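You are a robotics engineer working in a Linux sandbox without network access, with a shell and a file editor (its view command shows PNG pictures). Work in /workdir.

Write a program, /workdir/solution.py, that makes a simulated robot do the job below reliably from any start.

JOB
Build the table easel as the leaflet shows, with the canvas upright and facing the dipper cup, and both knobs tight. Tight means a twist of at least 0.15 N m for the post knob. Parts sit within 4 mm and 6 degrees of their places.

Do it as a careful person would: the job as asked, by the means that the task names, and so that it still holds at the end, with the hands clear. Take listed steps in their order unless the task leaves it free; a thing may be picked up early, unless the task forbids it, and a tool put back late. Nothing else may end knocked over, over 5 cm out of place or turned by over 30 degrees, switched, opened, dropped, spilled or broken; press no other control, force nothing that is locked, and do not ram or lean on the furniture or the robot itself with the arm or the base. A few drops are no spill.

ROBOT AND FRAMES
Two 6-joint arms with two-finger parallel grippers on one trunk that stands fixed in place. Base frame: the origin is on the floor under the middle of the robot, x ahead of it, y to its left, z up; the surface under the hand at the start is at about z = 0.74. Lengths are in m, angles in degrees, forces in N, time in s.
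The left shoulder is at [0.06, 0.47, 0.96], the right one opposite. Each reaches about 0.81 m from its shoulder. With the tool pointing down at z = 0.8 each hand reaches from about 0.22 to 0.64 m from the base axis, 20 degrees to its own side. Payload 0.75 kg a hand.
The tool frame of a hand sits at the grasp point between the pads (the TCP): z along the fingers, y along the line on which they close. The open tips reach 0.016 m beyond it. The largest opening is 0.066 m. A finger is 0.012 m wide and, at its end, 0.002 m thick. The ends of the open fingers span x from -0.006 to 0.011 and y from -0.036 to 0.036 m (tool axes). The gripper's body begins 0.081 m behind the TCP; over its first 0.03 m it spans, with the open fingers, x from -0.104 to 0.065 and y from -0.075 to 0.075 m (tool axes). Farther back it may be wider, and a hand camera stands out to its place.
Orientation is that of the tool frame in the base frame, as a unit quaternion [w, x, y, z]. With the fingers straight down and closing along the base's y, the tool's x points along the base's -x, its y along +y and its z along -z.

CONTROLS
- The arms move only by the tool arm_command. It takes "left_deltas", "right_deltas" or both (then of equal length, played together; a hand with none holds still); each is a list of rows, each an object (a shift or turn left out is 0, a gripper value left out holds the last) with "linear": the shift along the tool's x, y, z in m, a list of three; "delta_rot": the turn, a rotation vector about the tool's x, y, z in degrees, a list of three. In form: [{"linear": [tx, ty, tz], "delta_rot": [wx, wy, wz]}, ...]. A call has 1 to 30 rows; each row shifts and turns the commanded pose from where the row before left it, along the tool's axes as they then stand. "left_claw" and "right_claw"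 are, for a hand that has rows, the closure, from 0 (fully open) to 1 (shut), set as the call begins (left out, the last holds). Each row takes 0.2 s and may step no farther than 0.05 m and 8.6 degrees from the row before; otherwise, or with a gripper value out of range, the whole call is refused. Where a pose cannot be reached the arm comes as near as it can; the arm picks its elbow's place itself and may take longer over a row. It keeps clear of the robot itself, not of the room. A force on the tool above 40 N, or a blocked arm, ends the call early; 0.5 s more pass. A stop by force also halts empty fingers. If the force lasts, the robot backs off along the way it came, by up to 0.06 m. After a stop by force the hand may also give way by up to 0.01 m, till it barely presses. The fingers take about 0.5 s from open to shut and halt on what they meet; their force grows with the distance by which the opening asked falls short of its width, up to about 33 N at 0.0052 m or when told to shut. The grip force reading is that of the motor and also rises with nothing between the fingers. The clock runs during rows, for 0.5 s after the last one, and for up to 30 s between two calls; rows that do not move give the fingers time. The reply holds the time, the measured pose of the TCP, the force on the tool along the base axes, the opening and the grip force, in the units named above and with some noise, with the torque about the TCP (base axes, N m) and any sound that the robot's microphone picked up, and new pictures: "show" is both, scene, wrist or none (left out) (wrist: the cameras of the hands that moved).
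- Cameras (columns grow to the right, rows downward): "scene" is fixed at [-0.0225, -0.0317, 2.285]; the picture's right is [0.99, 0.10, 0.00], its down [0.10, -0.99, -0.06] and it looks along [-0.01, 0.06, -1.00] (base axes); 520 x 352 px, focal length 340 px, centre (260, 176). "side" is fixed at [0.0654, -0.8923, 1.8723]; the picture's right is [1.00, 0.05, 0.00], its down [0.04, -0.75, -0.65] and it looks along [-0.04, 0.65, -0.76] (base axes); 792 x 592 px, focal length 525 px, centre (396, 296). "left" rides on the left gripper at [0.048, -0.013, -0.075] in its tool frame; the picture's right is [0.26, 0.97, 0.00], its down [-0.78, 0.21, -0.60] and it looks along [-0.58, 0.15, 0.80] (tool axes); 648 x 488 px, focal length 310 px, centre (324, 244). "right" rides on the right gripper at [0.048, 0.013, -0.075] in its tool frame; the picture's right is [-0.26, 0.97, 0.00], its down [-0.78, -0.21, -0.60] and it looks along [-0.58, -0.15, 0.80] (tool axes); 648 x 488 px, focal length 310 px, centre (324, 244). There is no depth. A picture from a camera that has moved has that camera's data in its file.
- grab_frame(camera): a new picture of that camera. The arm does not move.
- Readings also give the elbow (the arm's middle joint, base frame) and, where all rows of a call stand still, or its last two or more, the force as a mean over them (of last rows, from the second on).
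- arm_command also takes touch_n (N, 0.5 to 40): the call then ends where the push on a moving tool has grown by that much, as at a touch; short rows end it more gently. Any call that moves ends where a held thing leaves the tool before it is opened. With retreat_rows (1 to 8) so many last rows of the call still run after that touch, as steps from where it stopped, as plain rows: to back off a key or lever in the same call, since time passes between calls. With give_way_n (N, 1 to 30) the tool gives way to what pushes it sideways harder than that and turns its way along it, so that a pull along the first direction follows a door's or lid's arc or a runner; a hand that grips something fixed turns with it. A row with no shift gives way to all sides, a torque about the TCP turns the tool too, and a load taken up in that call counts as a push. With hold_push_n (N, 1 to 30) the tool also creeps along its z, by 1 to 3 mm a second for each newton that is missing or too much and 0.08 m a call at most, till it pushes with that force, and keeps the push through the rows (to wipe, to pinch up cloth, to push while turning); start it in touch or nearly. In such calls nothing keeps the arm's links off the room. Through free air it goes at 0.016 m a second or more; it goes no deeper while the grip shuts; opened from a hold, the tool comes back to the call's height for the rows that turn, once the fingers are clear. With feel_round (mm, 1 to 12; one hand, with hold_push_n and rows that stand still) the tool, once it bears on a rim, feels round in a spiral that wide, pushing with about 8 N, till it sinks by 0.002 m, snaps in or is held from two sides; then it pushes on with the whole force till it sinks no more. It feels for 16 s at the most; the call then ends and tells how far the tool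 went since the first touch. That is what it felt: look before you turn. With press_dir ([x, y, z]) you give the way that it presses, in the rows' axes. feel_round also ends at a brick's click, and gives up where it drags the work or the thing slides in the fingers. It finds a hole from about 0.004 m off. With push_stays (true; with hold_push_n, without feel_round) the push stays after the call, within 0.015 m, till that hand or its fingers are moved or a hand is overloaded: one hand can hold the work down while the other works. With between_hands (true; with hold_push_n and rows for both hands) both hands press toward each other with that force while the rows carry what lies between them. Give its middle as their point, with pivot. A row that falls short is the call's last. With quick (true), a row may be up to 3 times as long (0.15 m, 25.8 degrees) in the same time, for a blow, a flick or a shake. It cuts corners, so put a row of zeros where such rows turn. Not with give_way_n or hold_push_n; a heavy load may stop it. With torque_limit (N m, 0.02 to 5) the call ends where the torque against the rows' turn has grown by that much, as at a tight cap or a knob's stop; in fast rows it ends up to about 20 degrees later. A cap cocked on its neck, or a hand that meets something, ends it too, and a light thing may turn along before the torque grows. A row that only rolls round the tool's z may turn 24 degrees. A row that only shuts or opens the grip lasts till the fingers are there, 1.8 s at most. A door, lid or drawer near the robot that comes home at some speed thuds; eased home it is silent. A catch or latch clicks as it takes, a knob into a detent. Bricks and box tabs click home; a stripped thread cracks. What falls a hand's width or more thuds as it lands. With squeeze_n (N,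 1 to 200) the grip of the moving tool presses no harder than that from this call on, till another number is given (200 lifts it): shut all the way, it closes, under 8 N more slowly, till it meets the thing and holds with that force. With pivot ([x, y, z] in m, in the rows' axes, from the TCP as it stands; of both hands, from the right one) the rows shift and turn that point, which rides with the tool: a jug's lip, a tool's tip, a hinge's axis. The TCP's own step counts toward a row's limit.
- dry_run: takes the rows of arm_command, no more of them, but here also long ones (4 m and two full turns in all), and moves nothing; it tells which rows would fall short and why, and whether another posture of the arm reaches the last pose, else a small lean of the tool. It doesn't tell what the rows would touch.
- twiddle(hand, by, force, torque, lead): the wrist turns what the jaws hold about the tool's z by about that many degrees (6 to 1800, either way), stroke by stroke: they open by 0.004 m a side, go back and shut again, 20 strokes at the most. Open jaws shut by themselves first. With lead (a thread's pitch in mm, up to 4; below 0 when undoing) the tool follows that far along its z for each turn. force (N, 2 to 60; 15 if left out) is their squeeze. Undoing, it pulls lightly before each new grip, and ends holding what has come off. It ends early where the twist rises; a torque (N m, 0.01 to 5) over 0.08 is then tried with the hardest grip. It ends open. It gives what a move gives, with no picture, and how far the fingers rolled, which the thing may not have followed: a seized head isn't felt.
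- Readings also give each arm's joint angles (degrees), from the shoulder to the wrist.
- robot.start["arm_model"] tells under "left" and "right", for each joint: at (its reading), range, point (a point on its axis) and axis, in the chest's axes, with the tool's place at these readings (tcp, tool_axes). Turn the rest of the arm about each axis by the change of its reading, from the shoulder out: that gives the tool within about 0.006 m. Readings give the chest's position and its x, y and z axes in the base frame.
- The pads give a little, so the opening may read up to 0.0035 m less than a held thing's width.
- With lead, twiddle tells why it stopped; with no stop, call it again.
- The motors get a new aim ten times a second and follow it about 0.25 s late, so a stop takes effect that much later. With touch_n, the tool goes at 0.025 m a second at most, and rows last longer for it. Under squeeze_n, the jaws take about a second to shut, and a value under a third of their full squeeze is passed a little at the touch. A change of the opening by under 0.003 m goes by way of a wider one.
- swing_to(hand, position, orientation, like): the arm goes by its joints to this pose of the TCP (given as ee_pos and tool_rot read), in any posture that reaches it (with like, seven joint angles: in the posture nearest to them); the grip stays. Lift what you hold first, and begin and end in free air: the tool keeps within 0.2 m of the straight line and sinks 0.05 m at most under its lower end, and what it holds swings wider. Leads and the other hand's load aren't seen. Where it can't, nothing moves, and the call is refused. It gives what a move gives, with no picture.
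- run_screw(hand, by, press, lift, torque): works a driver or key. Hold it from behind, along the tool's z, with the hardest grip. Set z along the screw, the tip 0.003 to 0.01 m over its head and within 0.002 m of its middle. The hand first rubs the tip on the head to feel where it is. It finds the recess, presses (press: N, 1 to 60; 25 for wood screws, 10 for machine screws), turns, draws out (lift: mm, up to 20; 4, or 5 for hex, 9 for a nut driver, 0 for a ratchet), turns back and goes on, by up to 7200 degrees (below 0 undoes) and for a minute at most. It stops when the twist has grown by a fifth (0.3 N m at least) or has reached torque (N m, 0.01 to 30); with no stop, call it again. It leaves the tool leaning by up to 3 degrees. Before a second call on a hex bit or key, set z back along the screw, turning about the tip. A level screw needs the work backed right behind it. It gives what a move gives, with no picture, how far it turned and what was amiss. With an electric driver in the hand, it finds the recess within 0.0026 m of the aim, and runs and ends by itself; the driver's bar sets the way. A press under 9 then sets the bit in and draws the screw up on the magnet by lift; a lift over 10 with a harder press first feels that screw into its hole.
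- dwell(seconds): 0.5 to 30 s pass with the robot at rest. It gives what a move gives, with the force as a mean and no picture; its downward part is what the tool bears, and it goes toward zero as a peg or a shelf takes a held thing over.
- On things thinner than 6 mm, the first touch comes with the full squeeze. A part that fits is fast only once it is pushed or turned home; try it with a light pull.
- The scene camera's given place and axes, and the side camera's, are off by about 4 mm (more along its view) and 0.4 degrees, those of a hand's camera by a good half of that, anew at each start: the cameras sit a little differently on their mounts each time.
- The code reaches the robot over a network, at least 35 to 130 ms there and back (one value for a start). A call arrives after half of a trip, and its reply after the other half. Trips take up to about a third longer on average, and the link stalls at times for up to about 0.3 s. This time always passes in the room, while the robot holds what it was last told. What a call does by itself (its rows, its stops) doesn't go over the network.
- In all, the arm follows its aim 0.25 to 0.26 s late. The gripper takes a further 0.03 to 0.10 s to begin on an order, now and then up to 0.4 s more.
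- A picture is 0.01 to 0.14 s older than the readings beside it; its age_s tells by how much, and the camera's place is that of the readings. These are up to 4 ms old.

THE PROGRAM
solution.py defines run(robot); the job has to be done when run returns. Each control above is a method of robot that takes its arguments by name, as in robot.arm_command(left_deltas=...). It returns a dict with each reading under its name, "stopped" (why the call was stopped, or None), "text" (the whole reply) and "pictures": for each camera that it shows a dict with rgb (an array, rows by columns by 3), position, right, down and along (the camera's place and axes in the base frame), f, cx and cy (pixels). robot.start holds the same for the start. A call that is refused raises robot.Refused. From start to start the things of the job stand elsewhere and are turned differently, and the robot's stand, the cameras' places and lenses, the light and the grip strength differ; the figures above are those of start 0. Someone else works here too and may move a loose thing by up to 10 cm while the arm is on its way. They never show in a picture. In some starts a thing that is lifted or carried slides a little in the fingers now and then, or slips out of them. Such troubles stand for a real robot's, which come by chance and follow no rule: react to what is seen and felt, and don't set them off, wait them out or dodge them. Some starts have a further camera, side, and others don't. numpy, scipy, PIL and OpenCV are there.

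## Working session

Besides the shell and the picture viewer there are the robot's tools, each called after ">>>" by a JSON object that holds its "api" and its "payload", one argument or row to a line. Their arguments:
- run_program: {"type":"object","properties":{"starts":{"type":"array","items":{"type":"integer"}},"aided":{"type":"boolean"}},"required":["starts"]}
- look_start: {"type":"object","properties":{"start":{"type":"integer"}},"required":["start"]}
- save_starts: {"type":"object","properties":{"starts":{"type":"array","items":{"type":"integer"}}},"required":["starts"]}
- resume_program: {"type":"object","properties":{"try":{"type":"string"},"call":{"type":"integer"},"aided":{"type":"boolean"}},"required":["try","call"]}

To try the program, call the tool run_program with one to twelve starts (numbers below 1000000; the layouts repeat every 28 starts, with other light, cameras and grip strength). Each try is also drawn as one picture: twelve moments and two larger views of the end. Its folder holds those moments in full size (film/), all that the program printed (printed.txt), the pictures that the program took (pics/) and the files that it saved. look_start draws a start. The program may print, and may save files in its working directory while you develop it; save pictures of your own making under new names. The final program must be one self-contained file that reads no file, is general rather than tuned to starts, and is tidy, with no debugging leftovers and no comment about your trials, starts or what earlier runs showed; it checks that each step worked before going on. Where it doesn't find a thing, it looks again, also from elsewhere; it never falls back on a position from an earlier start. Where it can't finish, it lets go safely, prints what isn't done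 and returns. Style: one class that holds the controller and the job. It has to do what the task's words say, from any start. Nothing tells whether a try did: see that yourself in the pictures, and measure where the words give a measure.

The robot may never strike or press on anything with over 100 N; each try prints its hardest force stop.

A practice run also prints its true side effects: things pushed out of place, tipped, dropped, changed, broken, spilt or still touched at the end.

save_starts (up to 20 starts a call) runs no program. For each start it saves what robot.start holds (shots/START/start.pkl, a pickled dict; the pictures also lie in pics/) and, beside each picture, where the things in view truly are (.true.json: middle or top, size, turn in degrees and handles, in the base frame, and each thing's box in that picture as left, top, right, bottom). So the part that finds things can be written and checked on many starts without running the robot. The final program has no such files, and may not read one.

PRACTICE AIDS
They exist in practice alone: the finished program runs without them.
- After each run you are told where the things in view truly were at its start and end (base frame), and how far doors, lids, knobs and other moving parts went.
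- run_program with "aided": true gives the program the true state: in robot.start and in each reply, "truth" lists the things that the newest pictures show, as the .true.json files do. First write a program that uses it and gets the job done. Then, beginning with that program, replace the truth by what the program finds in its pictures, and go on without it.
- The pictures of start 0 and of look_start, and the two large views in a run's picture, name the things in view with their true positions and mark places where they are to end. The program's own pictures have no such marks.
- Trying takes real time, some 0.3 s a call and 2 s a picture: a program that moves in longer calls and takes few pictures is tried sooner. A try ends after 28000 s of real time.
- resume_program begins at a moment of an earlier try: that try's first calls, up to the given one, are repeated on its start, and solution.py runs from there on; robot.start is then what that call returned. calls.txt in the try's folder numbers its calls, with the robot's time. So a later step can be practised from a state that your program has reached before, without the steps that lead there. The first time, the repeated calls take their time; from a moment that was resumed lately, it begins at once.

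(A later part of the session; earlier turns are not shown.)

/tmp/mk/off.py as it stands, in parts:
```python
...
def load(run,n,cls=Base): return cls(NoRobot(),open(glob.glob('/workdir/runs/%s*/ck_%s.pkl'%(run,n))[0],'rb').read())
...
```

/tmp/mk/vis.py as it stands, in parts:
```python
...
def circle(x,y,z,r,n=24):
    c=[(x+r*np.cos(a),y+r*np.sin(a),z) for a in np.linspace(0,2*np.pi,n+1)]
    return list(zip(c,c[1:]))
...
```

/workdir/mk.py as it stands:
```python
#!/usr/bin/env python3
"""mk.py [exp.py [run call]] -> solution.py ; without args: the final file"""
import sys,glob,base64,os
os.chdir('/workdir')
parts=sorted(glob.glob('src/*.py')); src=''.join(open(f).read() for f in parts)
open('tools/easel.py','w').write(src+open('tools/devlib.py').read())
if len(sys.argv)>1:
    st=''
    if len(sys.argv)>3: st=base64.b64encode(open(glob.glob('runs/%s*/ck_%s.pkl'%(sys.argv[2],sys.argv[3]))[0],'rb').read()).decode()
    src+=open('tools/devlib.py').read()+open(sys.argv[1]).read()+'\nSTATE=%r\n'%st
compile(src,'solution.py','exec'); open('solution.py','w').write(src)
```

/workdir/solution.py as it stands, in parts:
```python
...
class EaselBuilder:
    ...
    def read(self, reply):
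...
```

>>> {"api": "resume_program", "payload": {
  "try": "049_start274",
  "call": 814,
  "aided": true
}}

```text
start 274: the program ran to its end; ended at 1600 s after 152 calls; force stops 0; side effects: none; picture: runs/056_start274/film.png
truly, at the start (base frame, m): easel foot middle [0.475, 0.129, 0.759], turned 179.0 degrees; easel post middle [0.691, 0.274, 0.851], turned -80.0 degrees; square collar middle [0.572, 0.342, 0.753], turned -49.0 degrees; easel post middle [0.704, 0.205, 0.851], turned -80.0 degrees; square collar middle [0.605, 0.257, 0.753], turned -124.0 degrees; grooved ledge middle [0.405, 0.371, 0.748], turned -83.0 degrees; landscape canvas middle [0.478, -0.051, 0.791], turned -92.0 degrees; clamp bar middle [0.392, -0.097, 0.748], turned -96.0 degrees; head rail middle [0.297, -0.162, 0.746], turned -81.0 degrees; dipper cup middle [0.314, 0.304, 0.754], turned -69.0 degrees; post knob middle [0.665, 0.088, 0.748], turned -171.0 degrees; post knob middle [0.626, -0.061, 0.748], turned -141.0 degrees; canvas rest middle [0.478, -0.051, 0.748], turned -92.0 degrees; post holder middle [0.698, 0.239, 0.753], turned -80.0 degrees; long frame moulding middle [0.47, 0.691, 0.751], turned -2.0 degrees
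truly, at the end (base frame, m): easel foot middle [0.347, 0.007, 0.759], turned -92.0 degrees; easel post middle [0.367, -0.074, 0.855], turned 177.0 degrees; square collar middle [0.371, 0.086, 0.791], turned -2.0 degrees; easel post middle [0.371, 0.086, 0.855], turned 177.0 degrees; square collar middle [0.366, -0.074, 0.791], turned -92.0 degrees; grooved ledge middle [0.359, 0.006, 0.812], turned -92.0 degrees; landscape canvas middle [0.369, 0.006, 0.86], turned -91.0 degrees; clamp bar middle [0.369, 0.006, 0.909], turned -92.0 degrees; head rail middle [0.369, 0.007, 0.942], turned -92.0 degrees; dipper cup middle [0.303, 0.008, 0.766], turned 146.0 degrees; post knob middle [0.371, 0.086, 0.956], turned -125.0 degrees; post knob middle [0.367, -0.074, 0.956], turned 33.0 degrees
   STOPPED 910 arm_command stopped in row 10 (left hand): the held thing left the tool; the commanded pose is
Looking again: the cup slipped out of the fingers.
The easel is built.
```

```bash
cd /workdir; ./lg 056 274 | grep -v "CK \|settled\|  foot \|  at \|  grip\|dropped" | head -50
```

```text
[827 1373s] find cup [281. 230. 740.] 3 m 0.71 s 0.95/138 err 4/6 
[829 1377s]   locate cup [ 0.1  0.5  0.4 -2.1] sup 0.85/28 err 28/7
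[829 1377s] INTO floor 0.69/11 roll 0.0 axis [-0. -0.  1.]
    truth dipper cup [0.28, 0.233, 0.754] -63.0 0 [0.74, 0.768] 
[829 1377s] DROP 0 [0.54 0.84 0.  ]
[829 1377s] take cup left cost 18 tilt -45 [281. 230. 740.] [336.95 238.76]
[832 1381s]   locate cup [-0.2  0.7  0.7 -0.4] sup 0.87/59 err 3/7
[847 1405s]   locate cup [ 0.9  2.4 -0.3 -0. ] sup 0.70/59 err 19/1
[859 1418s] find cup [346. 257. 740.] 0 m 0.09 s 0.38/119 err 7/2 
[859 1418s] find cup [339. 238. 758.] 147 m 0.36 s 0.76/64 err 18/1 roll 90 pitch -0
[862 1427s]   locate cup [ 0.1  0.4  2.6 -0. ] sup 0.87/30 err 12/1
[862 1427s] INTO floor 0.37/9 roll 90.0 axis [ 0.55  0.84 -0.  ]
    truth dipper cup [0.344, 0.253, 0.759] 148.0 90 [0.733, 0.785] 
[862 1427s] DROP 1 [-0.69 -0.73  0.  ]
[862 1427s] take cup left cost 60 tilt -60 [338. 236. 759.] [489.62 237.19]
[868 1436s]   locate cup [-0.5 -0.3  1.  -0. ] sup 0.65/44 err 19/1
[883 1465s]   locate cup [ 4.2 -1.2 -3.9  0. ] sup 0.52/57 err 18/2
[894 1479s] find cup [488. 226. 740.] -0 m 0.05 s 0.33/206 err 8/6 
[894 1479s] find cup [496. 236. 759.] -37 m 0.43 s 0.84/82 err 18/1 roll 90 pitch -0
[899 1489s]   locate cup [ 0.  -0.   1.8  0. ] sup 0.94/29 err 17/6
[899 1489s] INTO floor 0.51/8 roll 90.0 axis [-0.59 -0.8  -0.  ]
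    truth dipper cup [0.485, 0.232, 0.759] -36.0 90 [0.732, 0.786] 
[899 1489s] take cup left cost 51 tilt -60 [496. 238. 759.] [507.   137.88]
[904 1499s]   locate cup [-0.6  0.1  0.7  0. ] sup 0.57/53 err 18/0
   STOPPED 910 arm_command stopped in row 10 (left hand): the held thing left the tool; the commanded pose is now the measured one
Looking again: the cup slipped out of the fingers.
[924 1529s] find cup [435. 166. 740.] 13 m 0.65 s 0.91/221 err 6/1 
[926 1532s]   locate cup [-0.  -0.5  0.3 -2.8] sup 0.75/29 err 28/2
[926 1532s] INTO floor 0.86/12 roll -0.0 axis [-0.  0.  1.]
    truth dipper cup [0.434, 0.172, 0.754] -16.0 0 [0.74, 0.768] 
[926 1532s] take cup left cost 15 tilt 30 [435. 166. 739.] final
[932 1541s]   locate cup [0.3 0.6 0.6 0. ] sup 0.71/54 err 6/2
[946 1565s]   hold [-0.1 -0.4  0.7 -0.2  0.8  0. ] 2
[949 1569s]   hold [ 0.5  0.2 -0.4  0.3 -1.  -0. ] 2
[954 1583s]   h 0.5 [-0.8  0.7 -0. ] [-2.1, 5.6, 5.2]
[955 1584s]   hold [ 0.5 -0.1  0.6 -0.2  0.4 -0. ] 2
[955 1584s]   h 1.0 [-0.7  0.7 -0. ] [-1.3, 4.7, 5.5]
[955 1584s]   LOWER cup True
[958 1590s] calib 31 med 1.4 max 2.6 [0.9 2.5]
The easel is built.
real 172 s cpu 27
```

```bash
cd /workdir && ./mk.py && cp solution.py /tmp/solution_057.py && wc solution.py && python3 -c "import ast;ast.parse(open('solution.py').read())" && head -60 solution.py && diff /tmp/solution_046.py solution.py | wc -l
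```

```text
  2206  13073 108887 solution.py
"""Builds the table easel with two arms, guided by the two hand cameras.

Lengths are in millimetres and angles in degrees; a pose is a 4 x 4 matrix.
"""
import contextlib
import functools
import itertools
import operator
from types import SimpleNamespace as Record

import cv2
import numpy as np
from scipy.linalg import block_diag
from scipy.optimize import least_squares
from scipy.spatial.distance import cdist
from scipy.spatial.transform import Rotation

TABLE = 740.0
X, Y, Z = 0, 1, 2
first, second = operator.itemgetter(0), operator.itemgetter(1)


# ---------------------------------------------------------------- poses

def turn(axis, degrees):
    """Rotations about a coordinate axis, one for each angle given."""
    angle = np.radians(np.asarray(degrees, float))
    i, j = (axis + 1) % 3, (axis + 2) % 3
    pose = np.zeros(angle.shape + (4, 4))
    pose[..., axis, axis] = pose[..., 3, 3] = 1
    pose[..., i, i] = pose[..., j, j] = np.cos(angle)
    pose[..., j, i] = np.sin(angle)
    pose[..., i, j] = -np.sin(angle)
    return pose


def shift(x, y, z):
    offset = np.stack(np.broadcast_arrays(x, y, z), -1)
    pose = np.tile(np.eye(4), offset.shape[:-1] + (1, 1))
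    pose[..., :3, 3] = offset
    return pose


def twist(motion):
    """The pose for a shift followed by a rotation vector."""
    motion = np.array(motion, float)
    pose = shift(motion[..., 0], motion[..., 1], motion[..., 2])
    rotations = Rotation.from_rotvec(motion[..., 3:].reshape(-1, 3), degrees=True)
    pose[..., :3, :3] = rotations.as_matrix().reshape(pose.shape[:-2] + (3, 3))
    return pose


def untwist(pose):
    rotations = Rotation.from_matrix(pose[..., :3, :3].reshape(-1, 3, 3))
    vectors = rotations.as_rotvec(degrees=True).reshape(pose.shape[:-2] + (3,))
    return np.concatenate([pose[..., :3, 3], vectors], -1)


def inv(pose):
    return np.linalg.inv(pose)
198
```

>>> {"api": "run_program", "payload": {
  "starts": [431,432,433,434,435,436,437,438,440,441,442,443]
}}

```text
start 431: the program ran to its end; ended at 1468 s after 856 calls; force stops 0; side effects: none; picture: runs/057_start431/film.png
truly, at the start (base frame, m): easel foot middle [0.472, -0.072, 0.759], turned -77.0 degrees; easel post middle [0.525, 0.175, 0.851], turned -80.0 degrees; square collar middle [0.313, 0.165, 0.753], turned 73.0 degrees; easel post middle [0.537, 0.106, 0.851], turned -80.0 degrees; square collar middle [0.649, 0.189, 0.753], turned -99.0 degrees; grooved ledge middle [0.227, 0.201, 0.748], turned -82.0 degrees; landscape canvas middle [0.546, -0.331, 0.791], turned -93.0 degrees; clamp bar middle [0.326, -0.489, 0.748], turned -162.0 degrees; head rail middle [0.207, -0.297, 0.746], turned -91.0 degrees; dipper cup middle [0.248, -0.094, 0.754], turned -48.0 degrees; post knob middle [0.309, -0.327, 0.748], turned 84.0 degrees; post knob middle [0.376, -0.311, 0.748], turned -171.0 degrees; post holder middle [0.531, 0.14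, 0.753], turned -80.0 degrees
truly, at the end (base frame, m): easel foot middle [0.349, -0.007, 0.759], turned -91.0 degrees; easel post middle [0.372, 0.073, 0.855], turned 179.0 degrees; square collar middle [0.369, -0.087, 0.791], turned 178.0 degrees; easel post middle [0.369, -0.087, 0.855], turned 177.0 degrees; square collar middle [0.372, 0.072, 0.791], turned -91.0 degrees; grooved ledge middle [0.361, -0.007, 0.812], turned -91.0 degrees; landscape canvas middle [0.37, -0.008, 0.86], turned -91.0 degrees; clamp bar middle [0.37, -0.008, 0.909], turned 89.0 degrees; head rail middle [0.371, -0.008, 0.942], turned 89.0 degrees; dipper cup middle [0.305, -0.005, 0.766], turned -54.0 degrees; post knob middle [0.369, -0.087, 0.956], turned -8.0 degrees; post knob middle [0.372, 0.073, 0.956], turned -14.0 degrees; long frame moulding middle [0.37, 0.49, 0.751], turned -2.0 degrees
Looking again: the collar is not where it was.
Looking again: the rail slipped out of the fingers.
A knob is tight: 0.24 N m after 6.1 turns.
A knob is tight: 0.25 N m after 6.1 turns.
The easel is built.

start 432: the program ran to its end; ended at 1578 s after 914 calls; force stops 0; side effects: none; picture: runs/057_start432/film.png
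truly, at the start (base frame, m): easel foot middle [0.447, 0.123, 0.759], turned 174.0 degrees; easel post middle [0.467, 0.343, 0.851], turned -55.0 degrees; square collar middle [0.313, 0.338, 0.753], turned -18.0 degrees; easel post middle [0.506, 0.285, 0.851], turned -55.0 degrees; square collar middle [0.393, 0.436, 0.753], turned 111.0 degrees; grooved ledge middle [0.232, 0.274, 0.748], turned -105.0 degrees; landscape canvas middle [0.474, -0.196, 0.791], turned -107.0 degrees; clamp bar middle [0.321, -0.178, 0.748], turned 125.0 degrees; head rail middle [0.192, -0.243, 0.746], turned 98.0 degrees; dipper cup middle [0.432, -0.04, 0.754], turned 141.0 degrees; post knob middle [0.265, 0.067, 0.748], turned 24.0 degrees; post knob middle [0.497, -0.079, 0.748], turned 165.0 degrees; canvas rest middle [0.474, -0.196, 0.748], turned -107.0 degrees; post holder middle [0.487, 0.314, 0.753], turned -55.0 degrees; leaflet middle [0.661, -0.253, 0.873], turned -86.0 degrees
truly, at the end (base frame, m): easel foot middle [0.338, 0.005, 0.759], turned -91.0 degrees; easel post middle [0.361, 0.085, 0.855], turned 179.0 degrees; square collar middle [0.361, 0.085, 0.791], turned -91.0 degrees; easel post middle [0.359, -0.074, 0.855], turned 178.0 degrees; square collar middle [0.358, -0.075, 0.791], turned -91.0 degrees; grooved ledge middle [0.35, 0.005, 0.812], turned -91.0 degrees; landscape canvas middle [0.359, 0.005, 0.86], turned -91.0 degrees; clamp bar middle [0.36, 0.005, 0.909], turned 89.0 degrees; head rail middle [0.36, 0.005, 0.942], turned -91.0 degrees; dipper cup middle [0.294, 0.006, 0.766], turned -50.0 degrees; post knob middle [0.361, 0.085, 0.956], turned -168.0 degrees; post knob middle [0.359, -0.074, 0.956], turned 75.0 degrees; manikin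 forearm middle [0.395, -0.56, 0.784], turned -90.0 degrees
A knob is tight: 0.25 N m after 6.1 turns.
A knob is tight: 0.25 N m after 6.1 turns.
The easel is built.

start 433: the program ran to its end; ended at 1465 s after 868 calls; force stops 0; side effects: none; picture: runs/057_start433/film.png
truly, at the start (base frame, m): easel foot middle [0.462, 0.0, 0.759], turned 82.0 degrees; easel post middle [0.527, 0.264, 0.851], turned -61.0 degrees; square collar middle [0.33, 0.412, 0.753], turned 0.0 degrees; easel post middle [0.561, 0.203, 0.851], turned -61.0 degrees; square collar middle [0.378, 0.242, 0.753], turned 64.0 degrees; grooved ledge middle [0.265, 0.271, 0.748], turned -53.0 degrees; landscape canvas middle [0.463, -0.255, 0.791], turned -72.0 degrees; clamp bar middle [0.317, -0.225, 0.748], turned -106.0 degrees; head rail middle [0.224, 0.014, 0.746], turned -94.0 degrees; dipper cup middle [0.325, 0.028, 0.754], turned 24.0 degrees; post knob middle [0.32, 0.102, 0.748], turned -109.0 degrees; post knob middle [0.198, -0.256, 0.748], turned 137.0 degrees; canvas rest middle [0.463, -0.255, 0.748], turned -72.0 degrees; post holder middle [0.544, 0.234, 0.753], turned -61.0 degrees; leaflet middle [0.687, -0.143, 0.873], turned -86.0 degrees; manikin forearm middle [0.395, -0.56, 0.784], turned -90.0 degrees
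truly, at the end (base frame, m): easel foot middle [0.348, 0.006, 0.759], turned -93.0 degrees; easel post middle [0.374, 0.084, 0.855], turned 176.0 degrees; square collar middle [0.366, -0.076, 0.791], turned 177.0 degrees; easel post middle [0.366, -0.076, 0.855], turned 175.0 degrees; square collar middle [0.374, 0.084, 0.791], turned 177.0 degrees; grooved ledge middle [0.36, 0.005, 0.812], turned -93.0 degrees; landscape canvas middle [0.37, 0.005, 0.86], turned -93.0 degrees; clamp bar middle [0.37, 0.004, 0.909], turned 87.0 degrees; head rail middle [0.37, 0.005, 0.942], turned 87.0 degrees; dipper cup middle [0.304, 0.007, 0.766], turned -78.0 degrees; post knob middle [0.374, 0.084, 0.956], turned -131.0 degrees; post knob middle [0.366, -0.076, 0.956], turned 41.0 degrees; manikin forearm middle [0.395, -0.56, 0.784], turned -90.0 degrees
A knob is tight: 0.25 N m after 6.1 turns.
A knob is tight: 0.24 N m after 6.1 turns.
The easel is built.

start 434: the program ran to its end; ended at 1414 s after 788 calls; force stops 0; side effects: none; picture: runs/057_start434/film.png
truly, at the start (base frame, m): easel foot middle [0.45, 0.067, 0.759], turned -80.0 degrees; easel post middle [0.633, 0.292, 0.851], turned -100.0 degrees; square collar middle [0.512, 0.467, 0.753], turned -133.0 degrees; easel post middle [0.62, 0.224, 0.851], turned -100.0 degrees; square collar middle [0.27, 0.19, 0.753], turned -23.0 degrees; grooved ledge middle [0.376, 0.397, 0.748], turned -67.0 degrees; landscape canvas middle [0.486, -0.14, 0.791], turned -100.0 degrees; clamp bar middle [0.429, -0.271, 0.748], turned -160.0 degrees; head rail middle [0.297, 0.02, 0.746], turned -83.0 degrees; dipper cup middle [0.405, -0.108, 0.754], turned -67.0 degrees; post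 knob middle [0.37, -0.182, 0.748], turned 177.0 degrees; post knob middle [0.582, 0.02, 0.748], turned 133.0 degrees; canvas rest middle [0.486, -0.14, 0.748], turned -100.0 degrees
truly, at the end (base frame, m): easel foot middle [0.346, -0.001, 0.759], turned -92.0 degrees; easel post middle [0.371, 0.078, 0.855], turned 177.0 degrees; square collar middle [0.371, 0.078, 0.791], turned 178.0 degrees; easel post middle [0.365, -0.082, 0.855], turned 176.0 degrees; square collar middle [0.365, -0.082, 0.791], turned 88.0 degrees; grooved ledge middle [0.358, -0.002, 0.812], turned -92.0 degrees; landscape canvas middle [0.368, -0.002, 0.86], turned -92.0 degrees; clamp bar middle [0.368, -0.002, 0.909], turned -92.0 degrees; head rail middle [0.368, -0.002, 0.942], turned 88.0 degrees; dipper cup middle [0.303, 0.0, 0.766], turned -3.0 degrees; post knob middle [0.365, -0.082, 0.956], turned 80.0 degrees; post knob middle [0.371, 0.078, 0.956], turned -147.0 degrees; manikin forearm middle [0.445, -0.51, 0.784], turned -90.0 degrees
A knob is tight: 0.24 N m after 6.1 turns.
A knob is tight: 0.26 N m after 6.1 turns.
The easel is built.

start 435: the program ran to its end; ended at 1409 s after 824 calls; force stops 0; side effects: none; picture: runs/057_start435/film.png
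truly, at the start (base frame, m): easel foot middle [0.457, 0.0, 0.759], turned 176.0 degrees; easel post middle [0.525, 0.3, 0.851], turned -91.0 degrees; square collar middle [0.492, 0.136, 0.753], turned 175.0 degrees; easel post middle [0.524, 0.23, 0.851], turned -91.0 degrees; square collar middle [0.222, 0.36, 0.753], turned 155.0 degrees; grooved ledge middle [0.253, 0.218, 0.748], turned 68.0 degrees; landscape canvas middle [0.51, -0.237, 0.791], turned -65.0 degrees; clamp bar middle [0.318, -0.227, 0.748], turned -89.0 degrees; head rail middle [0.214, -0.147, 0.746], turned 82.0 degrees; dipper cup middle [0.378, 0.281, 0.754], turned -116.0 degrees; post knob middle [0.458, -0.13, 0.748], turned 123.0 degrees; post knob middle [0.233, 0.048, 0.748], turned 152.0 degrees; post holder middle [0.524, 0.265, 0.753], turned -91.0 degrees; canvas rest middle [0.51, -0.237, 0.748], turned -65.0 degrees
truly, at the end (base frame, m): easel foot middle [0.346, 0.001, 0.759], turned -92.0 degrees; easel post middle [0.371, 0.081, 0.855], turned -93.0 degrees; square collar middle [0.365, -0.079, 0.791], turned 177.0 degrees; easel post middle [0.365, -0.079, 0.855], turned 176.0 degrees; square collar middle [0.371, 0.081, 0.791], turned 88.0 degrees; grooved ledge middle [0.358, 0.001, 0.812], turned -92.0 degrees; landscape canvas middle [0.368, 0.001, 0.86], turned -92.0 degrees; clamp bar middle [0.368, 0.001, 0.909], turned 88.0 degrees; head rail middle [0.369, 0.0, 0.942], turned 88.0 degrees; dipper cup middle [0.303, 0.003, 0.766], turned 143.0 degrees; post knob middle [0.365, -0.079, 0.956], turned -72.0 degrees; post knob middle [0.371, 0.081, 0.956], turned 38.0 degrees; manikin forearm middle [0.395, -0.56, 0.784], turned -90.0 degrees
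Looking again: the collar is not where it was.
A knob is tight: 0.26 N m after 6.1 turns.
A knob is tight: 0.23 N m after 6.1 turns.
The easel is built.

start 436: the program ran to its end; ended at 1524 s after 872 calls; force stops 0; side effects: none; picture: runs/057_start436/film.png
truly, at the start (base frame, m): easel foot middle [0.559, -0.024, 0.759], turned -5.0 degrees; easel post middle [0.532, 0.31, 0.851], turned -71.0 degrees; square collar middle [0.375, 0.089, 0.753], turned -55.0 degrees; easel post middle [0.555, 0.243, 0.851], turned -71.0 degrees; square collar middle [0.702, 0.157, 0.753], turned -133.0 degrees; grooved ledge middle [0.394, 0.289, 0.748], turned 70.0 degrees; landscape canvas middle [0.602, -0.282, 0.791], turned -82.0 degrees; clamp bar middle [0.396, -0.247, 0.748], turned -94.0 degrees; head rail middle [0.328, -0.234, 0.746], turned -78.0 degrees; dipper cup middle [0.311, 0.034, 0.754], turned -6.0 degrees; post knob middle [0.48, 0.099, 0.748], turned -84.0 degrees; post knob middle [0.369, -0.07, 0.748], turned 162.0 degrees; canvas rest middle [0.602, -0.282, 0.748], turned -82.0 degrees; post holder middle [0.544, 0.276, 0.753], turned -71.0 degrees; leaflet middle [0.815, -0.182, 0.873], turned -93.0 degrees
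truly, at the end (base frame, m): easel foot middle [0.357, 0.0, 0.759], turned -90.0 degrees; easel post middle [0.378, 0.08, 0.855], turned 179.0 degrees; square collar middle [0.379, -0.08, 0.791], turned 0.0 degrees; easel post middle [0.379, -0.08, 0.855], turned 179.0 degrees; square collar middle [0.378, 0.08, 0.791], turned -90.0 degrees; grooved ledge middle [0.369, 0.0, 0.812], turned -90.0 degrees; landscape canvas middle [0.379, 0.001, 0.86], turned -90.0 degrees; clamp bar middle [0.379, 0.0, 0.909], turned -90.0 degrees; head rail middle [0.379, 0.0, 0.942], turned -89.0 degrees; dipper cup middle [0.313, -0.001, 0.766], turned 76.0 degrees; post knob middle [0.378, 0.08, 0.956], turned 162.0 degrees; post knob middle [0.379, -0.08, 0.956], turned -16.0 degrees
A knob is tight: 0.26 N m after 6.1 turns.
A knob is tight: 0.24 N m after 6.1 turns.
The easel is built.

start 437: the program ran to its end; ended at 1425 s after 822 calls; force stops 0; side effects: none; picture: runs/057_start437/film.png
truly, at the start (base frame, m): easel foot middle [0.44, -0.035, 0.759], turned 88.0 degrees; easel post middle [0.435, 0.262, 0.851], turned -79.0 degrees; square collar middle [0.235, 0.022, 0.753], turned -173.0 degrees; easel post middle [0.448, 0.193, 0.851], turned -79.0 degrees; square collar middle [0.248, 0.127, 0.753], turned -123.0 degrees; grooved ledge middle [0.232, 0.274, 0.748], turned 104.0 degrees; landscape canvas middle [0.482, -0.301, 0.791], turned -100.0 degrees; clamp bar middle [0.282, -0.255, 0.748], turned -107.0 degrees; head rail middle [0.399, -0.329, 0.746], turned 97.0 degrees; dipper cup middle [0.314, -0.066, 0.754], turned -4.0 degrees; post knob middle [0.256, -0.044, 0.748], turned -39.0 degrees; post knob middle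 [0.518, -0.186, 0.748], turned 90.0 degrees; canvas rest middle [0.482, -0.301, 0.748], turned -100.0 degrees; post holder middle [0.441, 0.227, 0.753], turned -79.0 degrees; leaflet middle [0.703, -0.212, 0.873], turned -86.0 degrees
truly, at the end (base frame, m): easel foot middle [0.341, -0.004, 0.759], turned -87.0 degrees; easel post middle [0.358, 0.078, 0.855], turned -177.0 degrees; square collar middle [0.358, 0.077, 0.791], turned 3.0 degrees; easel post middle [0.368, -0.082, 0.855], turned -178.0 degrees; square collar middle [0.367, -0.082, 0.791], turned 3.0 degrees; grooved ledge middle [0.353, -0.003, 0.812], turned -87.0 degrees; landscape canvas middle [0.363, -0.002, 0.86], turned -87.0 degrees; clamp bar middle [0.363, -0.003, 0.909], turned 93.0 degrees; head rail middle [0.364, -0.002, 0.942], turned 93.0 degrees; dipper cup middle [0.296, -0.007, 0.766], turned -10.0 degrees; post knob middle [0.358, 0.078, 0.956], turned -131.0 degrees; post knob middle [0.368, -0.082, 0.956], turned -9.0 degrees
A knob is tight: 0.24 N m after 6.1 turns.
A knob is tight: 0.25 N m after 6.1 turns.
The easel is built.

start 438: the program ran to its end; ended at 1511 s after 836 calls; force stops 0; side effects: none; picture: runs/057_start438/film.png
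truly, at the start (base frame, m): easel foot middle [0.391, 0.105, 0.759], turned -86.0 degrees; easel post middle [0.5, 0.353, 0.851], turned -99.0 degrees; square collar middle [0.23, 0.245, 0.753], turned 45.0 degrees; easel post middle [0.489, 0.284, 0.851], turned -99.0 degrees; square collar middle [0.31, 0.257, 0.753], turned 145.0 degrees; grooved ledge middle [0.344, 0.45, 0.748], turned -96.0 degrees; landscape canvas middle [0.493, -0.181, 0.791], turned -100.0 degrees; clamp bar middle [0.362, -0.157, 0.748], turned 84.0 degrees; head rail middle [0.221, 0.016, 0.746], turned 91.0 degrees; dipper cup middle [0.555, 0.101, 0.754], turned 40.0 degrees; post knob middle [0.53, -0.038, 0.748], turned 116.0 degrees; post knob middle [0.417, -0.155, 0.748], turned -178.0 degrees; canvas rest middle [0.493, -0.181, 0.748], turned -100.0 degrees; post holder middle [0.494, 0.319, 0.753], turned -99.0 degrees; leaflet middle [0.721, -0.068, 0.873], turned -90.0 degrees
truly, at the end (base frame, m): easel foot middle [0.354, 0.011, 0.759], turned -89.0 degrees; easel post middle [0.378, -0.068, 0.855], turned -90.0 degrees; square collar middle [0.378, -0.069, 0.791], turned -179.0 degrees; easel post middle [0.374, 0.091, 0.855], turned -89.0 degrees; square collar middle [0.374, 0.091, 0.791], turned 91.0 degrees; grooved ledge middle [0.367, 0.011, 0.812], turned -89.0 degrees; landscape canvas middle [0.377, 0.011, 0.86], turned -88.0 degrees; clamp bar middle [0.376, 0.011, 0.909], turned 91.0 degrees; head rail middle [0.377, 0.011, 0.942], turned -89.0 degrees; dipper cup middle [0.311, 0.01, 0.766], turned 121.0 degrees; post knob middle [0.374, 0.091, 0.956], turned -84.0 degrees; post knob middle [0.378, -0.068, 0.956], turned 75.0 degrees; manikin forearm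 middle [0.395, -0.51, 0.784], turned -90.0 degrees; manikin forearm middle [0.395, -0.57, 0.784], turned -90.0 degrees; manikin shin middle [0.465, -0.51, 0.786], turned -90.0 degrees; manikin foot middle [0.289, -0.548, 0.75], turned -98.0 degrees
Looking again: the rail is not where it was.
A knob is tight: 0.23 N m after 6.1 turns.
A knob is tight: 0.24 N m after 6.1 turns.
The easel is built.

start 440: the program ran to its end; ended at 1472 s after 820 calls; force stops 0; side effects: none; picture: runs/057_start440/film.png
truly, at the start (base frame, m): easel foot middle [0.5, 0.099, 0.759], turned -85.0 degrees; easel post middle [0.562, 0.389, 0.851], turned -82.0 degrees; square collar middle [0.327, 0.15, 0.753], turned -12.0 degrees; easel post middle [0.572, 0.319, 0.851], turned -82.0 degrees; square collar middle [0.705, 0.44, 0.753], turned -144.0 degrees; grooved ledge middle [0.438, 0.358, 0.748], turned 91.0 degrees; landscape canvas middle [0.564, -0.103, 0.791], turned -94.0 degrees; clamp bar middle [0.641, 0.059, 0.748], turned 87.0 degrees; head rail middle [0.634, -0.18, 0.746], turned -89.0 degrees; dipper cup middle [0.468, -0.084, 0.754], turned -133.0 degrees; post knob middle [0.344, 0.04, 0.748], turned -132.0 degrees; post knob middle [0.459, -0.225, 0.748], turned -78.0 degrees; canvas rest middle [0.564, -0.103, 0.748], turned -94.0 degrees; post holder middle [0.567, 0.354, 0.753], turned -82.0 degrees
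truly, at the end (base frame, m): easel foot middle [0.347, 0.005, 0.759], turned -89.0 degrees; easel post middle [0.367, 0.085, 0.855], turned -179.0 degrees; square collar middle [0.371, -0.075, 0.791], turned 91.0 degrees; easel post middle [0.371, -0.075, 0.855], turned 180.0 degrees; square collar middle [0.367, 0.085, 0.791], turned -178.0 degrees; grooved ledge middle [0.359, 0.005, 0.812], turned -89.0 degrees; landscape canvas middle [0.369, 0.006, 0.86], turned -89.0 degrees; clamp bar middle [0.369, 0.005, 0.909], turned -89.0 degrees; head rail middle [0.37, 0.004, 0.942], turned 91.0 degrees; dipper cup middle [0.304, 0.004, 0.766], turned 121.0 degrees; post knob middle [0.367, 0.085, 0.956], turned 117.0 degrees; post knob middle [0.371, -0.075, 0.956], turned 157.0 degrees
A knob is tight: 0.23 N m after 6.1 turns.
A knob is tight: 0.24 N m after 6.1 turns.
The easel is built.

start 441: the program ran to its end; ended at 1429 s after 840 calls; force stops 0; side effects: none; picture: runs/057_start441/film.png
truly, at the start (base frame, m): easel foot middle [0.371, 0.032, 0.759], turned 75.0 degrees; easel post middle [0.537, 0.275, 0.851], turned -90.0 degrees; square collar middle [0.542, 0.079, 0.753], turned 71.0 degrees; easel post middle [0.537, 0.205, 0.851], turned -90.0 degrees; square collar middle [0.227, 0.094, 0.753], turned -179.0 degrees; grooved ledge middle [0.391, 0.331, 0.748], turned -73.0 degrees; landscape canvas middle [0.399, -0.208, 0.791], turned -78.0 degrees; clamp bar middle [0.292, -0.23, 0.748], turned -87.0 degrees; head rail middle [0.237, -0.136, 0.746], turned -92.0 degrees; dipper cup middle [0.281, 0.25, 0.754], turned -98.0 degrees; post knob middle [0.525, -0.245, 0.748], turned -177.0 degrees; post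 knob middle [0.564, -0.131, 0.748], turned 26.0 degrees; post holder middle [0.537, 0.24, 0.753], turned -90.0 degrees; canvas rest middle [0.399, -0.208, 0.748], turned -78.0 degrees
truly, at the end (base frame, m): easel foot middle [0.347, 0.002, 0.759], turned -89.0 degrees; easel post middle [0.368, 0.083, 0.855], turned -180.0 degrees; square collar middle [0.368, 0.083, 0.791], turned 91.0 degrees; easel post middle [0.371, -0.077, 0.855], turned 179.0 degrees; square collar middle [0.37, -0.077, 0.791], turned -179.0 degrees; grooved ledge middle [0.359, 0.003, 0.812], turned -89.0 degrees; landscape canvas middle [0.368, 0.003, 0.86], turned -89.0 degrees; clamp bar middle [0.369, 0.003, 0.909], turned 91.0 degrees; head rail middle [0.37, 0.002, 0.942], turned 91.0 degrees; dipper cup middle [0.303, 0.002, 0.766], turned 72.0 degrees; post knob middle [0.371, -0.077, 0.956], turned -92.0 degrees; post knob middle [0.368, 0.083, 0.956], turned 106.0 degrees
Looking again: the collar is not where it was.
Looking again: the collar is not where it was.
A knob is tight: 0.23 N m after 6.1 turns.
A knob is tight: 0.24 N m after 6.1 turns.
The easel is built.

start 442: the program ran to its end; ended at 1416 s after 818 calls; force stops 0; side effects: none; picture: runs/057_start442/film.png
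truly, at the start (base frame, m): easel foot middle [0.475, 0.129, 0.759], turned 179.0 degrees; easel post middle [0.691, 0.273, 0.851], turned -80.0 degrees; square collar middle [0.572, 0.341, 0.753], turned -49.0 degrees; easel post middle [0.704, 0.205, 0.851], turned -80.0 degrees; square collar middle [0.605, 0.257, 0.753], turned -124.0 degrees; grooved ledge middle [0.405, 0.37, 0.748], turned -83.0 degrees; landscape canvas middle [0.477, -0.051, 0.791], turned -92.0 degrees; clamp bar middle [0.392, -0.097, 0.748], turned -96.0 degrees; head rail middle [0.297, -0.163, 0.746], turned -81.0 degrees; dipper cup middle [0.314, 0.304, 0.754], turned -69.0 degrees; post knob middle [0.665, 0.088, 0.748], turned -171.0 degrees; post knob middle [0.626, -0.061, 0.748], turned -141.0 degrees; canvas rest middle [0.477, -0.051, 0.748], turned -92.0 degrees; post holder middle [0.698, 0.239, 0.753], turned -80.0 degrees
truly, at the end (base frame, m): easel foot middle [0.349, 0.007, 0.759], turned -90.0 degrees; easel post middle [0.372, -0.073, 0.855], turned 179.0 degrees; easel post middle [0.371, 0.086, 0.855], turned 179.0 degrees; square collar middle [0.372, -0.073, 0.791], turned -90.0 degrees; grooved ledge middle [0.361, 0.007, 0.812], turned -90.0 degrees; landscape canvas middle [0.371, 0.007, 0.86], turned -90.0 degrees; clamp bar middle [0.372, 0.007, 0.909], turned -90.0 degrees; head rail middle [0.372, 0.007, 0.942], turned 90.0 degrees; dipper cup middle [0.305, 0.007, 0.766], turned 18.0 degrees; post knob middle [0.371, 0.086, 0.956], turned -15.0 degrees; post knob middle [0.372, -0.073, 0.956], turned 28.0 degrees
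Looking again: the clamp is not where it was.
A knob is tight: 0.26 N m after 6.1 turns.
A knob is tight: 0.26 N m after 6.1 turns.
The easel is built.

start 443: the program ran to its end; ended at 1379 s after 793 calls; force stops 0; side effects: none; picture: runs/057_start443/film.png
truly, at the start (base frame, m): easel foot middle [0.435, 0.093, 0.759], turned -90.0 degrees; easel post middle [0.429, 0.395, 0.851], turned -95.0 degrees; square collar middle [0.559, 0.143, 0.753], turned 118.0 degrees; easel post middle [0.423, 0.325, 0.851], turned -95.0 degrees; square collar middle [0.714, 0.338, 0.753], turned 152.0 degrees; grooved ledge middle [0.299, 0.392, 0.748], turned 103.0 degrees; landscape canvas middle [0.5, -0.209, 0.791], turned -79.0 degrees; clamp bar middle [0.306, 0.124, 0.748], turned -100.0 degrees; head rail middle [0.301, -0.136, 0.746], turned -120.0 degrees; dipper cup middle [0.522, 0.282, 0.754], turned -52.0 degrees; post knob middle [0.422, -0.104, 0.748], turned 1.0 degrees; post knob middle [0.423, -0.227, 0.748], turned 57.0 degrees; post holder middle [0.426, 0.36, 0.753], turned -95.0 degrees; canvas rest middle [0.5, -0.209, 0.748], turned -79.0 degrees; leaflet middle [0.743, -0.033, 0.873], turned -89.0 degrees
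truly, at the end (base frame, m): easel foot middle [0.347, 0.006, 0.759], turned -89.0 degrees; easel post middle [0.368, 0.087, 0.855], turned 91.0 degrees; square collar middle [0.371, -0.073, 0.791], turned -179.0 degrees; easel post middle [0.371, -0.073, 0.855], turned 90.0 degrees; square collar middle [0.368, 0.087, 0.791], turned -178.0 degrees; grooved ledge middle [0.359, 0.007, 0.812], turned -89.0 degrees; landscape canvas middle [0.37, 0.007, 0.86], turned -89.0 degrees; clamp bar middle [0.369, 0.007, 0.909], turned 91.0 degrees; head rail middle [0.369, 0.006, 0.942], turned 92.0 degrees; dipper cup middle [0.304, 0.006, 0.766], turned 27.0 degrees; post knob middle [0.368, 0.087, 0.956], turned -117.0 degrees; post knob middle [0.371, -0.073, 0.956], turned -54.0 degrees; manikin forearm middle [0.445, -0.51, 0.784], turned -90.0 degrees
Looking again: the rail is not where it was.
A knob is tight: 0.25 N m after 6.1 turns.
A knob is tight: 0.25 N m after 6.1 turns.
The easel is built.
```

```bash
cd /workdir && cat /tmp/last.py; python3 /tmp/last.py 057; ls runs/057_start442/film | tail -5; ls runs/057_start442/pics | tail -8
```

```text
import sys,glob,cv2,numpy as np
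run=sys.argv[1]; tiles=[]
for d in sorted(glob.glob('runs/%s_start*'%run)):
    fs=sorted((f for f in glob.glob(d+'/pics/*.png') if 'left' in f or 'right' in f),key=lambda f:int(f.split('/')[-1].split('_')[0]))[-2:]
    ims=[cv2.resize(cv2.imread(f)[:330],(388,198),interpolation=cv2.INTER_AREA) for f in fs]
    t=np.hstack(ims); cv2.putText(t,d.split('start')[1],(4,18),0,.6,(0,255,255),2); tiles.append(t)
if len(tiles)%2: tiles.append(0*tiles[0])
cv2.imwrite('view/b.png',np.vstack([np.hstack(tiles[i:i+2]) for i in range(0,len(tiles),2)]))
07_654s.png
08_807s.png
09_998s.png
10_1172s.png
11_1416s.png
870_left.json
870_left.png
870_right.json
870_right.png
873_left.json
873_left.png
873_right.json
873_right.png
```

View /workdir/runs/057_start442/film.png

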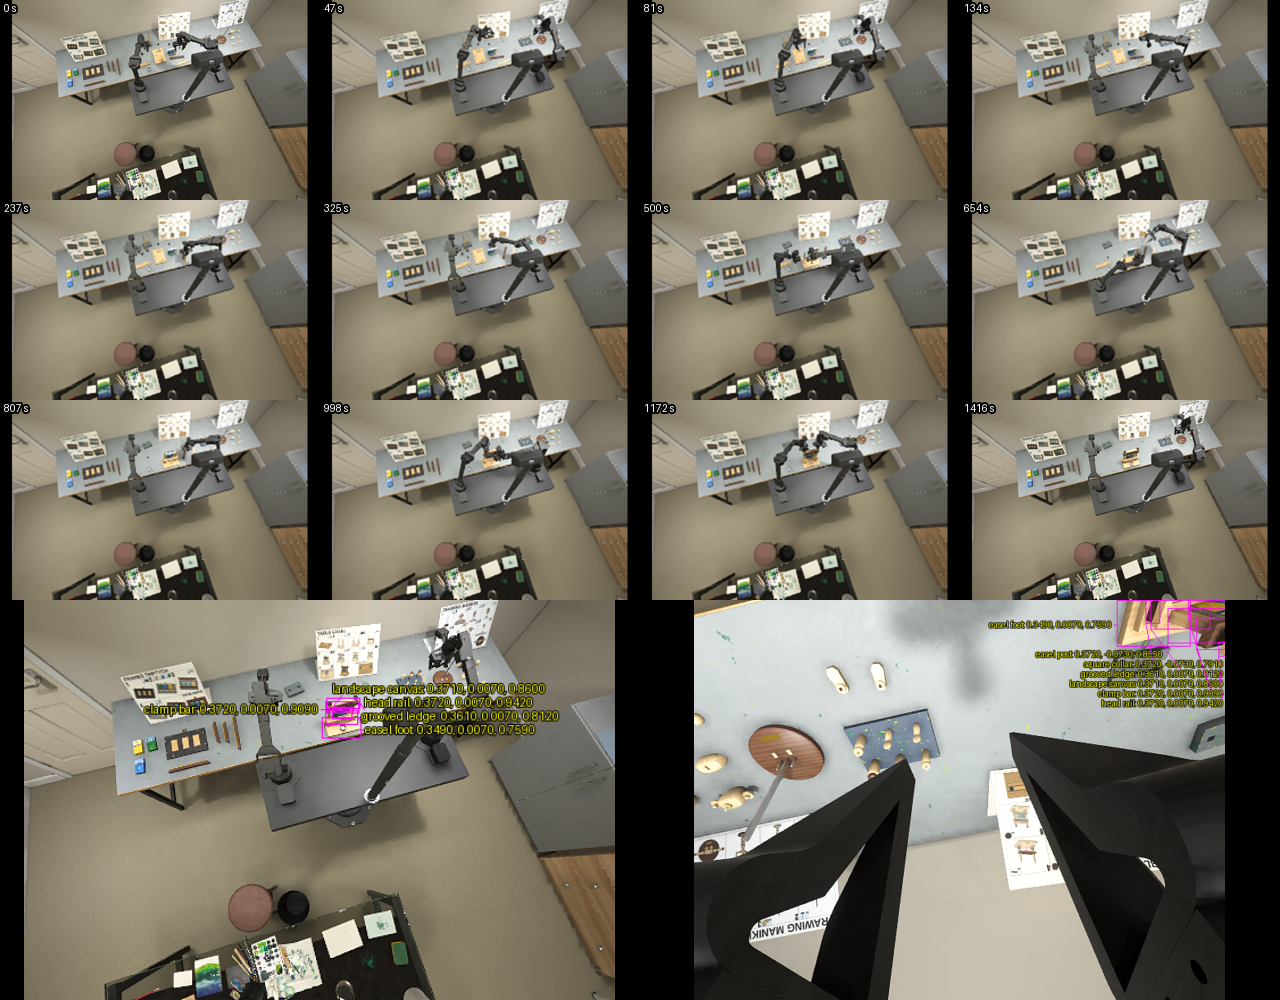

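View /workdir/view/b.png

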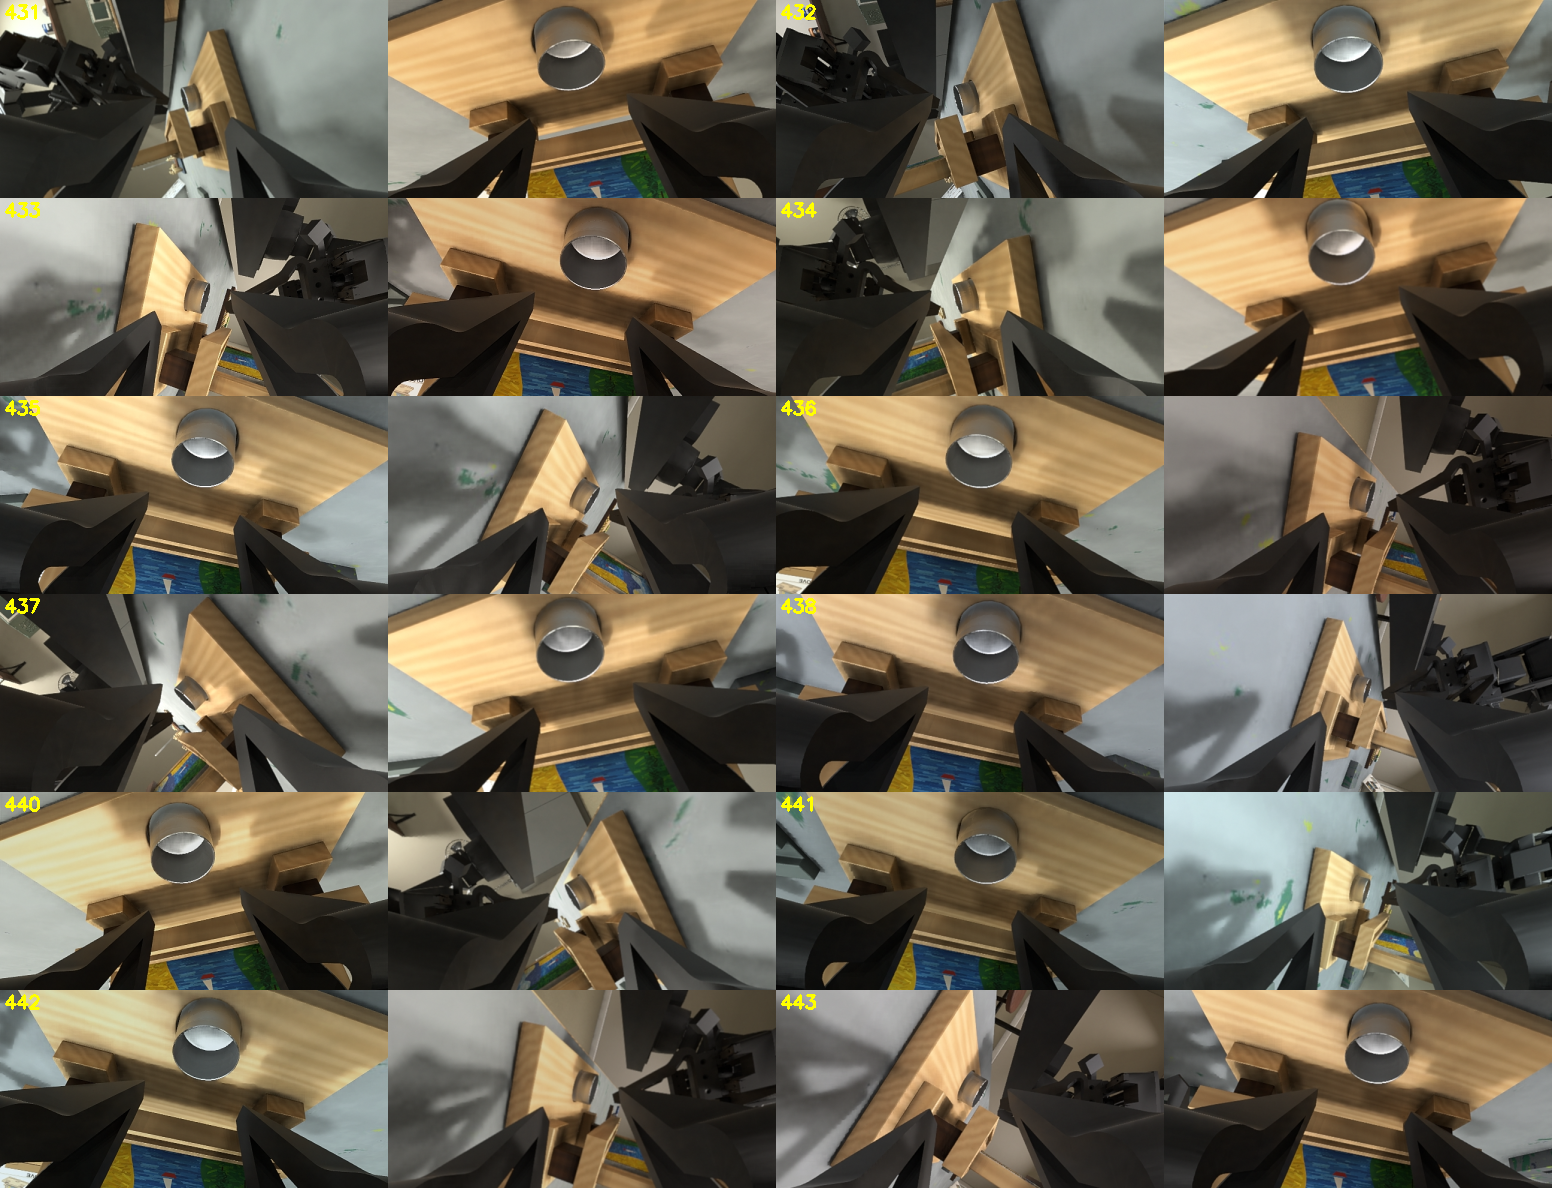

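```bash
cd /workdir && python3 - <<'E'
import glob,cv2,numpy as np,json
fs=sorted(glob.glob('runs/057_start442/pics/*_left.png'),key=lambda f:int(f.split('/')[-1].split('_')[0]))
P=np.array([.371,.086,.791]);out=[]
for f in fs[len(fs)//2:]:
    j=json.load(open(f[:-4]+'.json'))
    try:
        d=P-np.array(j['position']);z=d@j['along']
    except Exception as e:
        print(j.keys());break
    if z<.03: continue
    u=j['cx']+j['f']*(d@j['right'])/z;v=j['cy']+j['f']*(d@j['down'])/z
    if 60<u<590 and 20<v<170 and j['position'][2]<.93: out.append((f,u,v,z))
print(out[-6:])
ims=[]
for f,u,v,z in out[-2:]:
    im=cv2.imread(f);cv2.circle(im,(int(u),int(v)),45,(0,255,255),1);ims.append(im)
if ims: cv2.imwrite('view/a.png',np.hstack(ims))
E
python3 -m pyflakes solution.py 2>&1 | head; awk 'length>100' solution.py | wc -l; grep -n -i -E "open\(|imwrite|pickle|truth|debug|TODO|trial|start [0-9]|np\.save|np\.load" solution.py; grep -c "^class " solution.py; grep -n "print(" solution.py; cmp solution.py /tmp/solution_057.py && echo same
```

```text
[]
python3.13: No module named pyflakes
0
1
2088:                print(f"A knob is tight: {greatest:.2f} N m after {total / 360:.1f} turns.")
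2135:                print(f"Looking again: {reason}.")
2199:            print(f"Stopped: {trouble}.")
2202:        print(f"Not done: {', '.join(missing)}." if missing else "The easel is built.")
same
```

View /workdir/view/a.png

```text
The path /workdir/view/a.png does not exist. Please provide a valid path.
```

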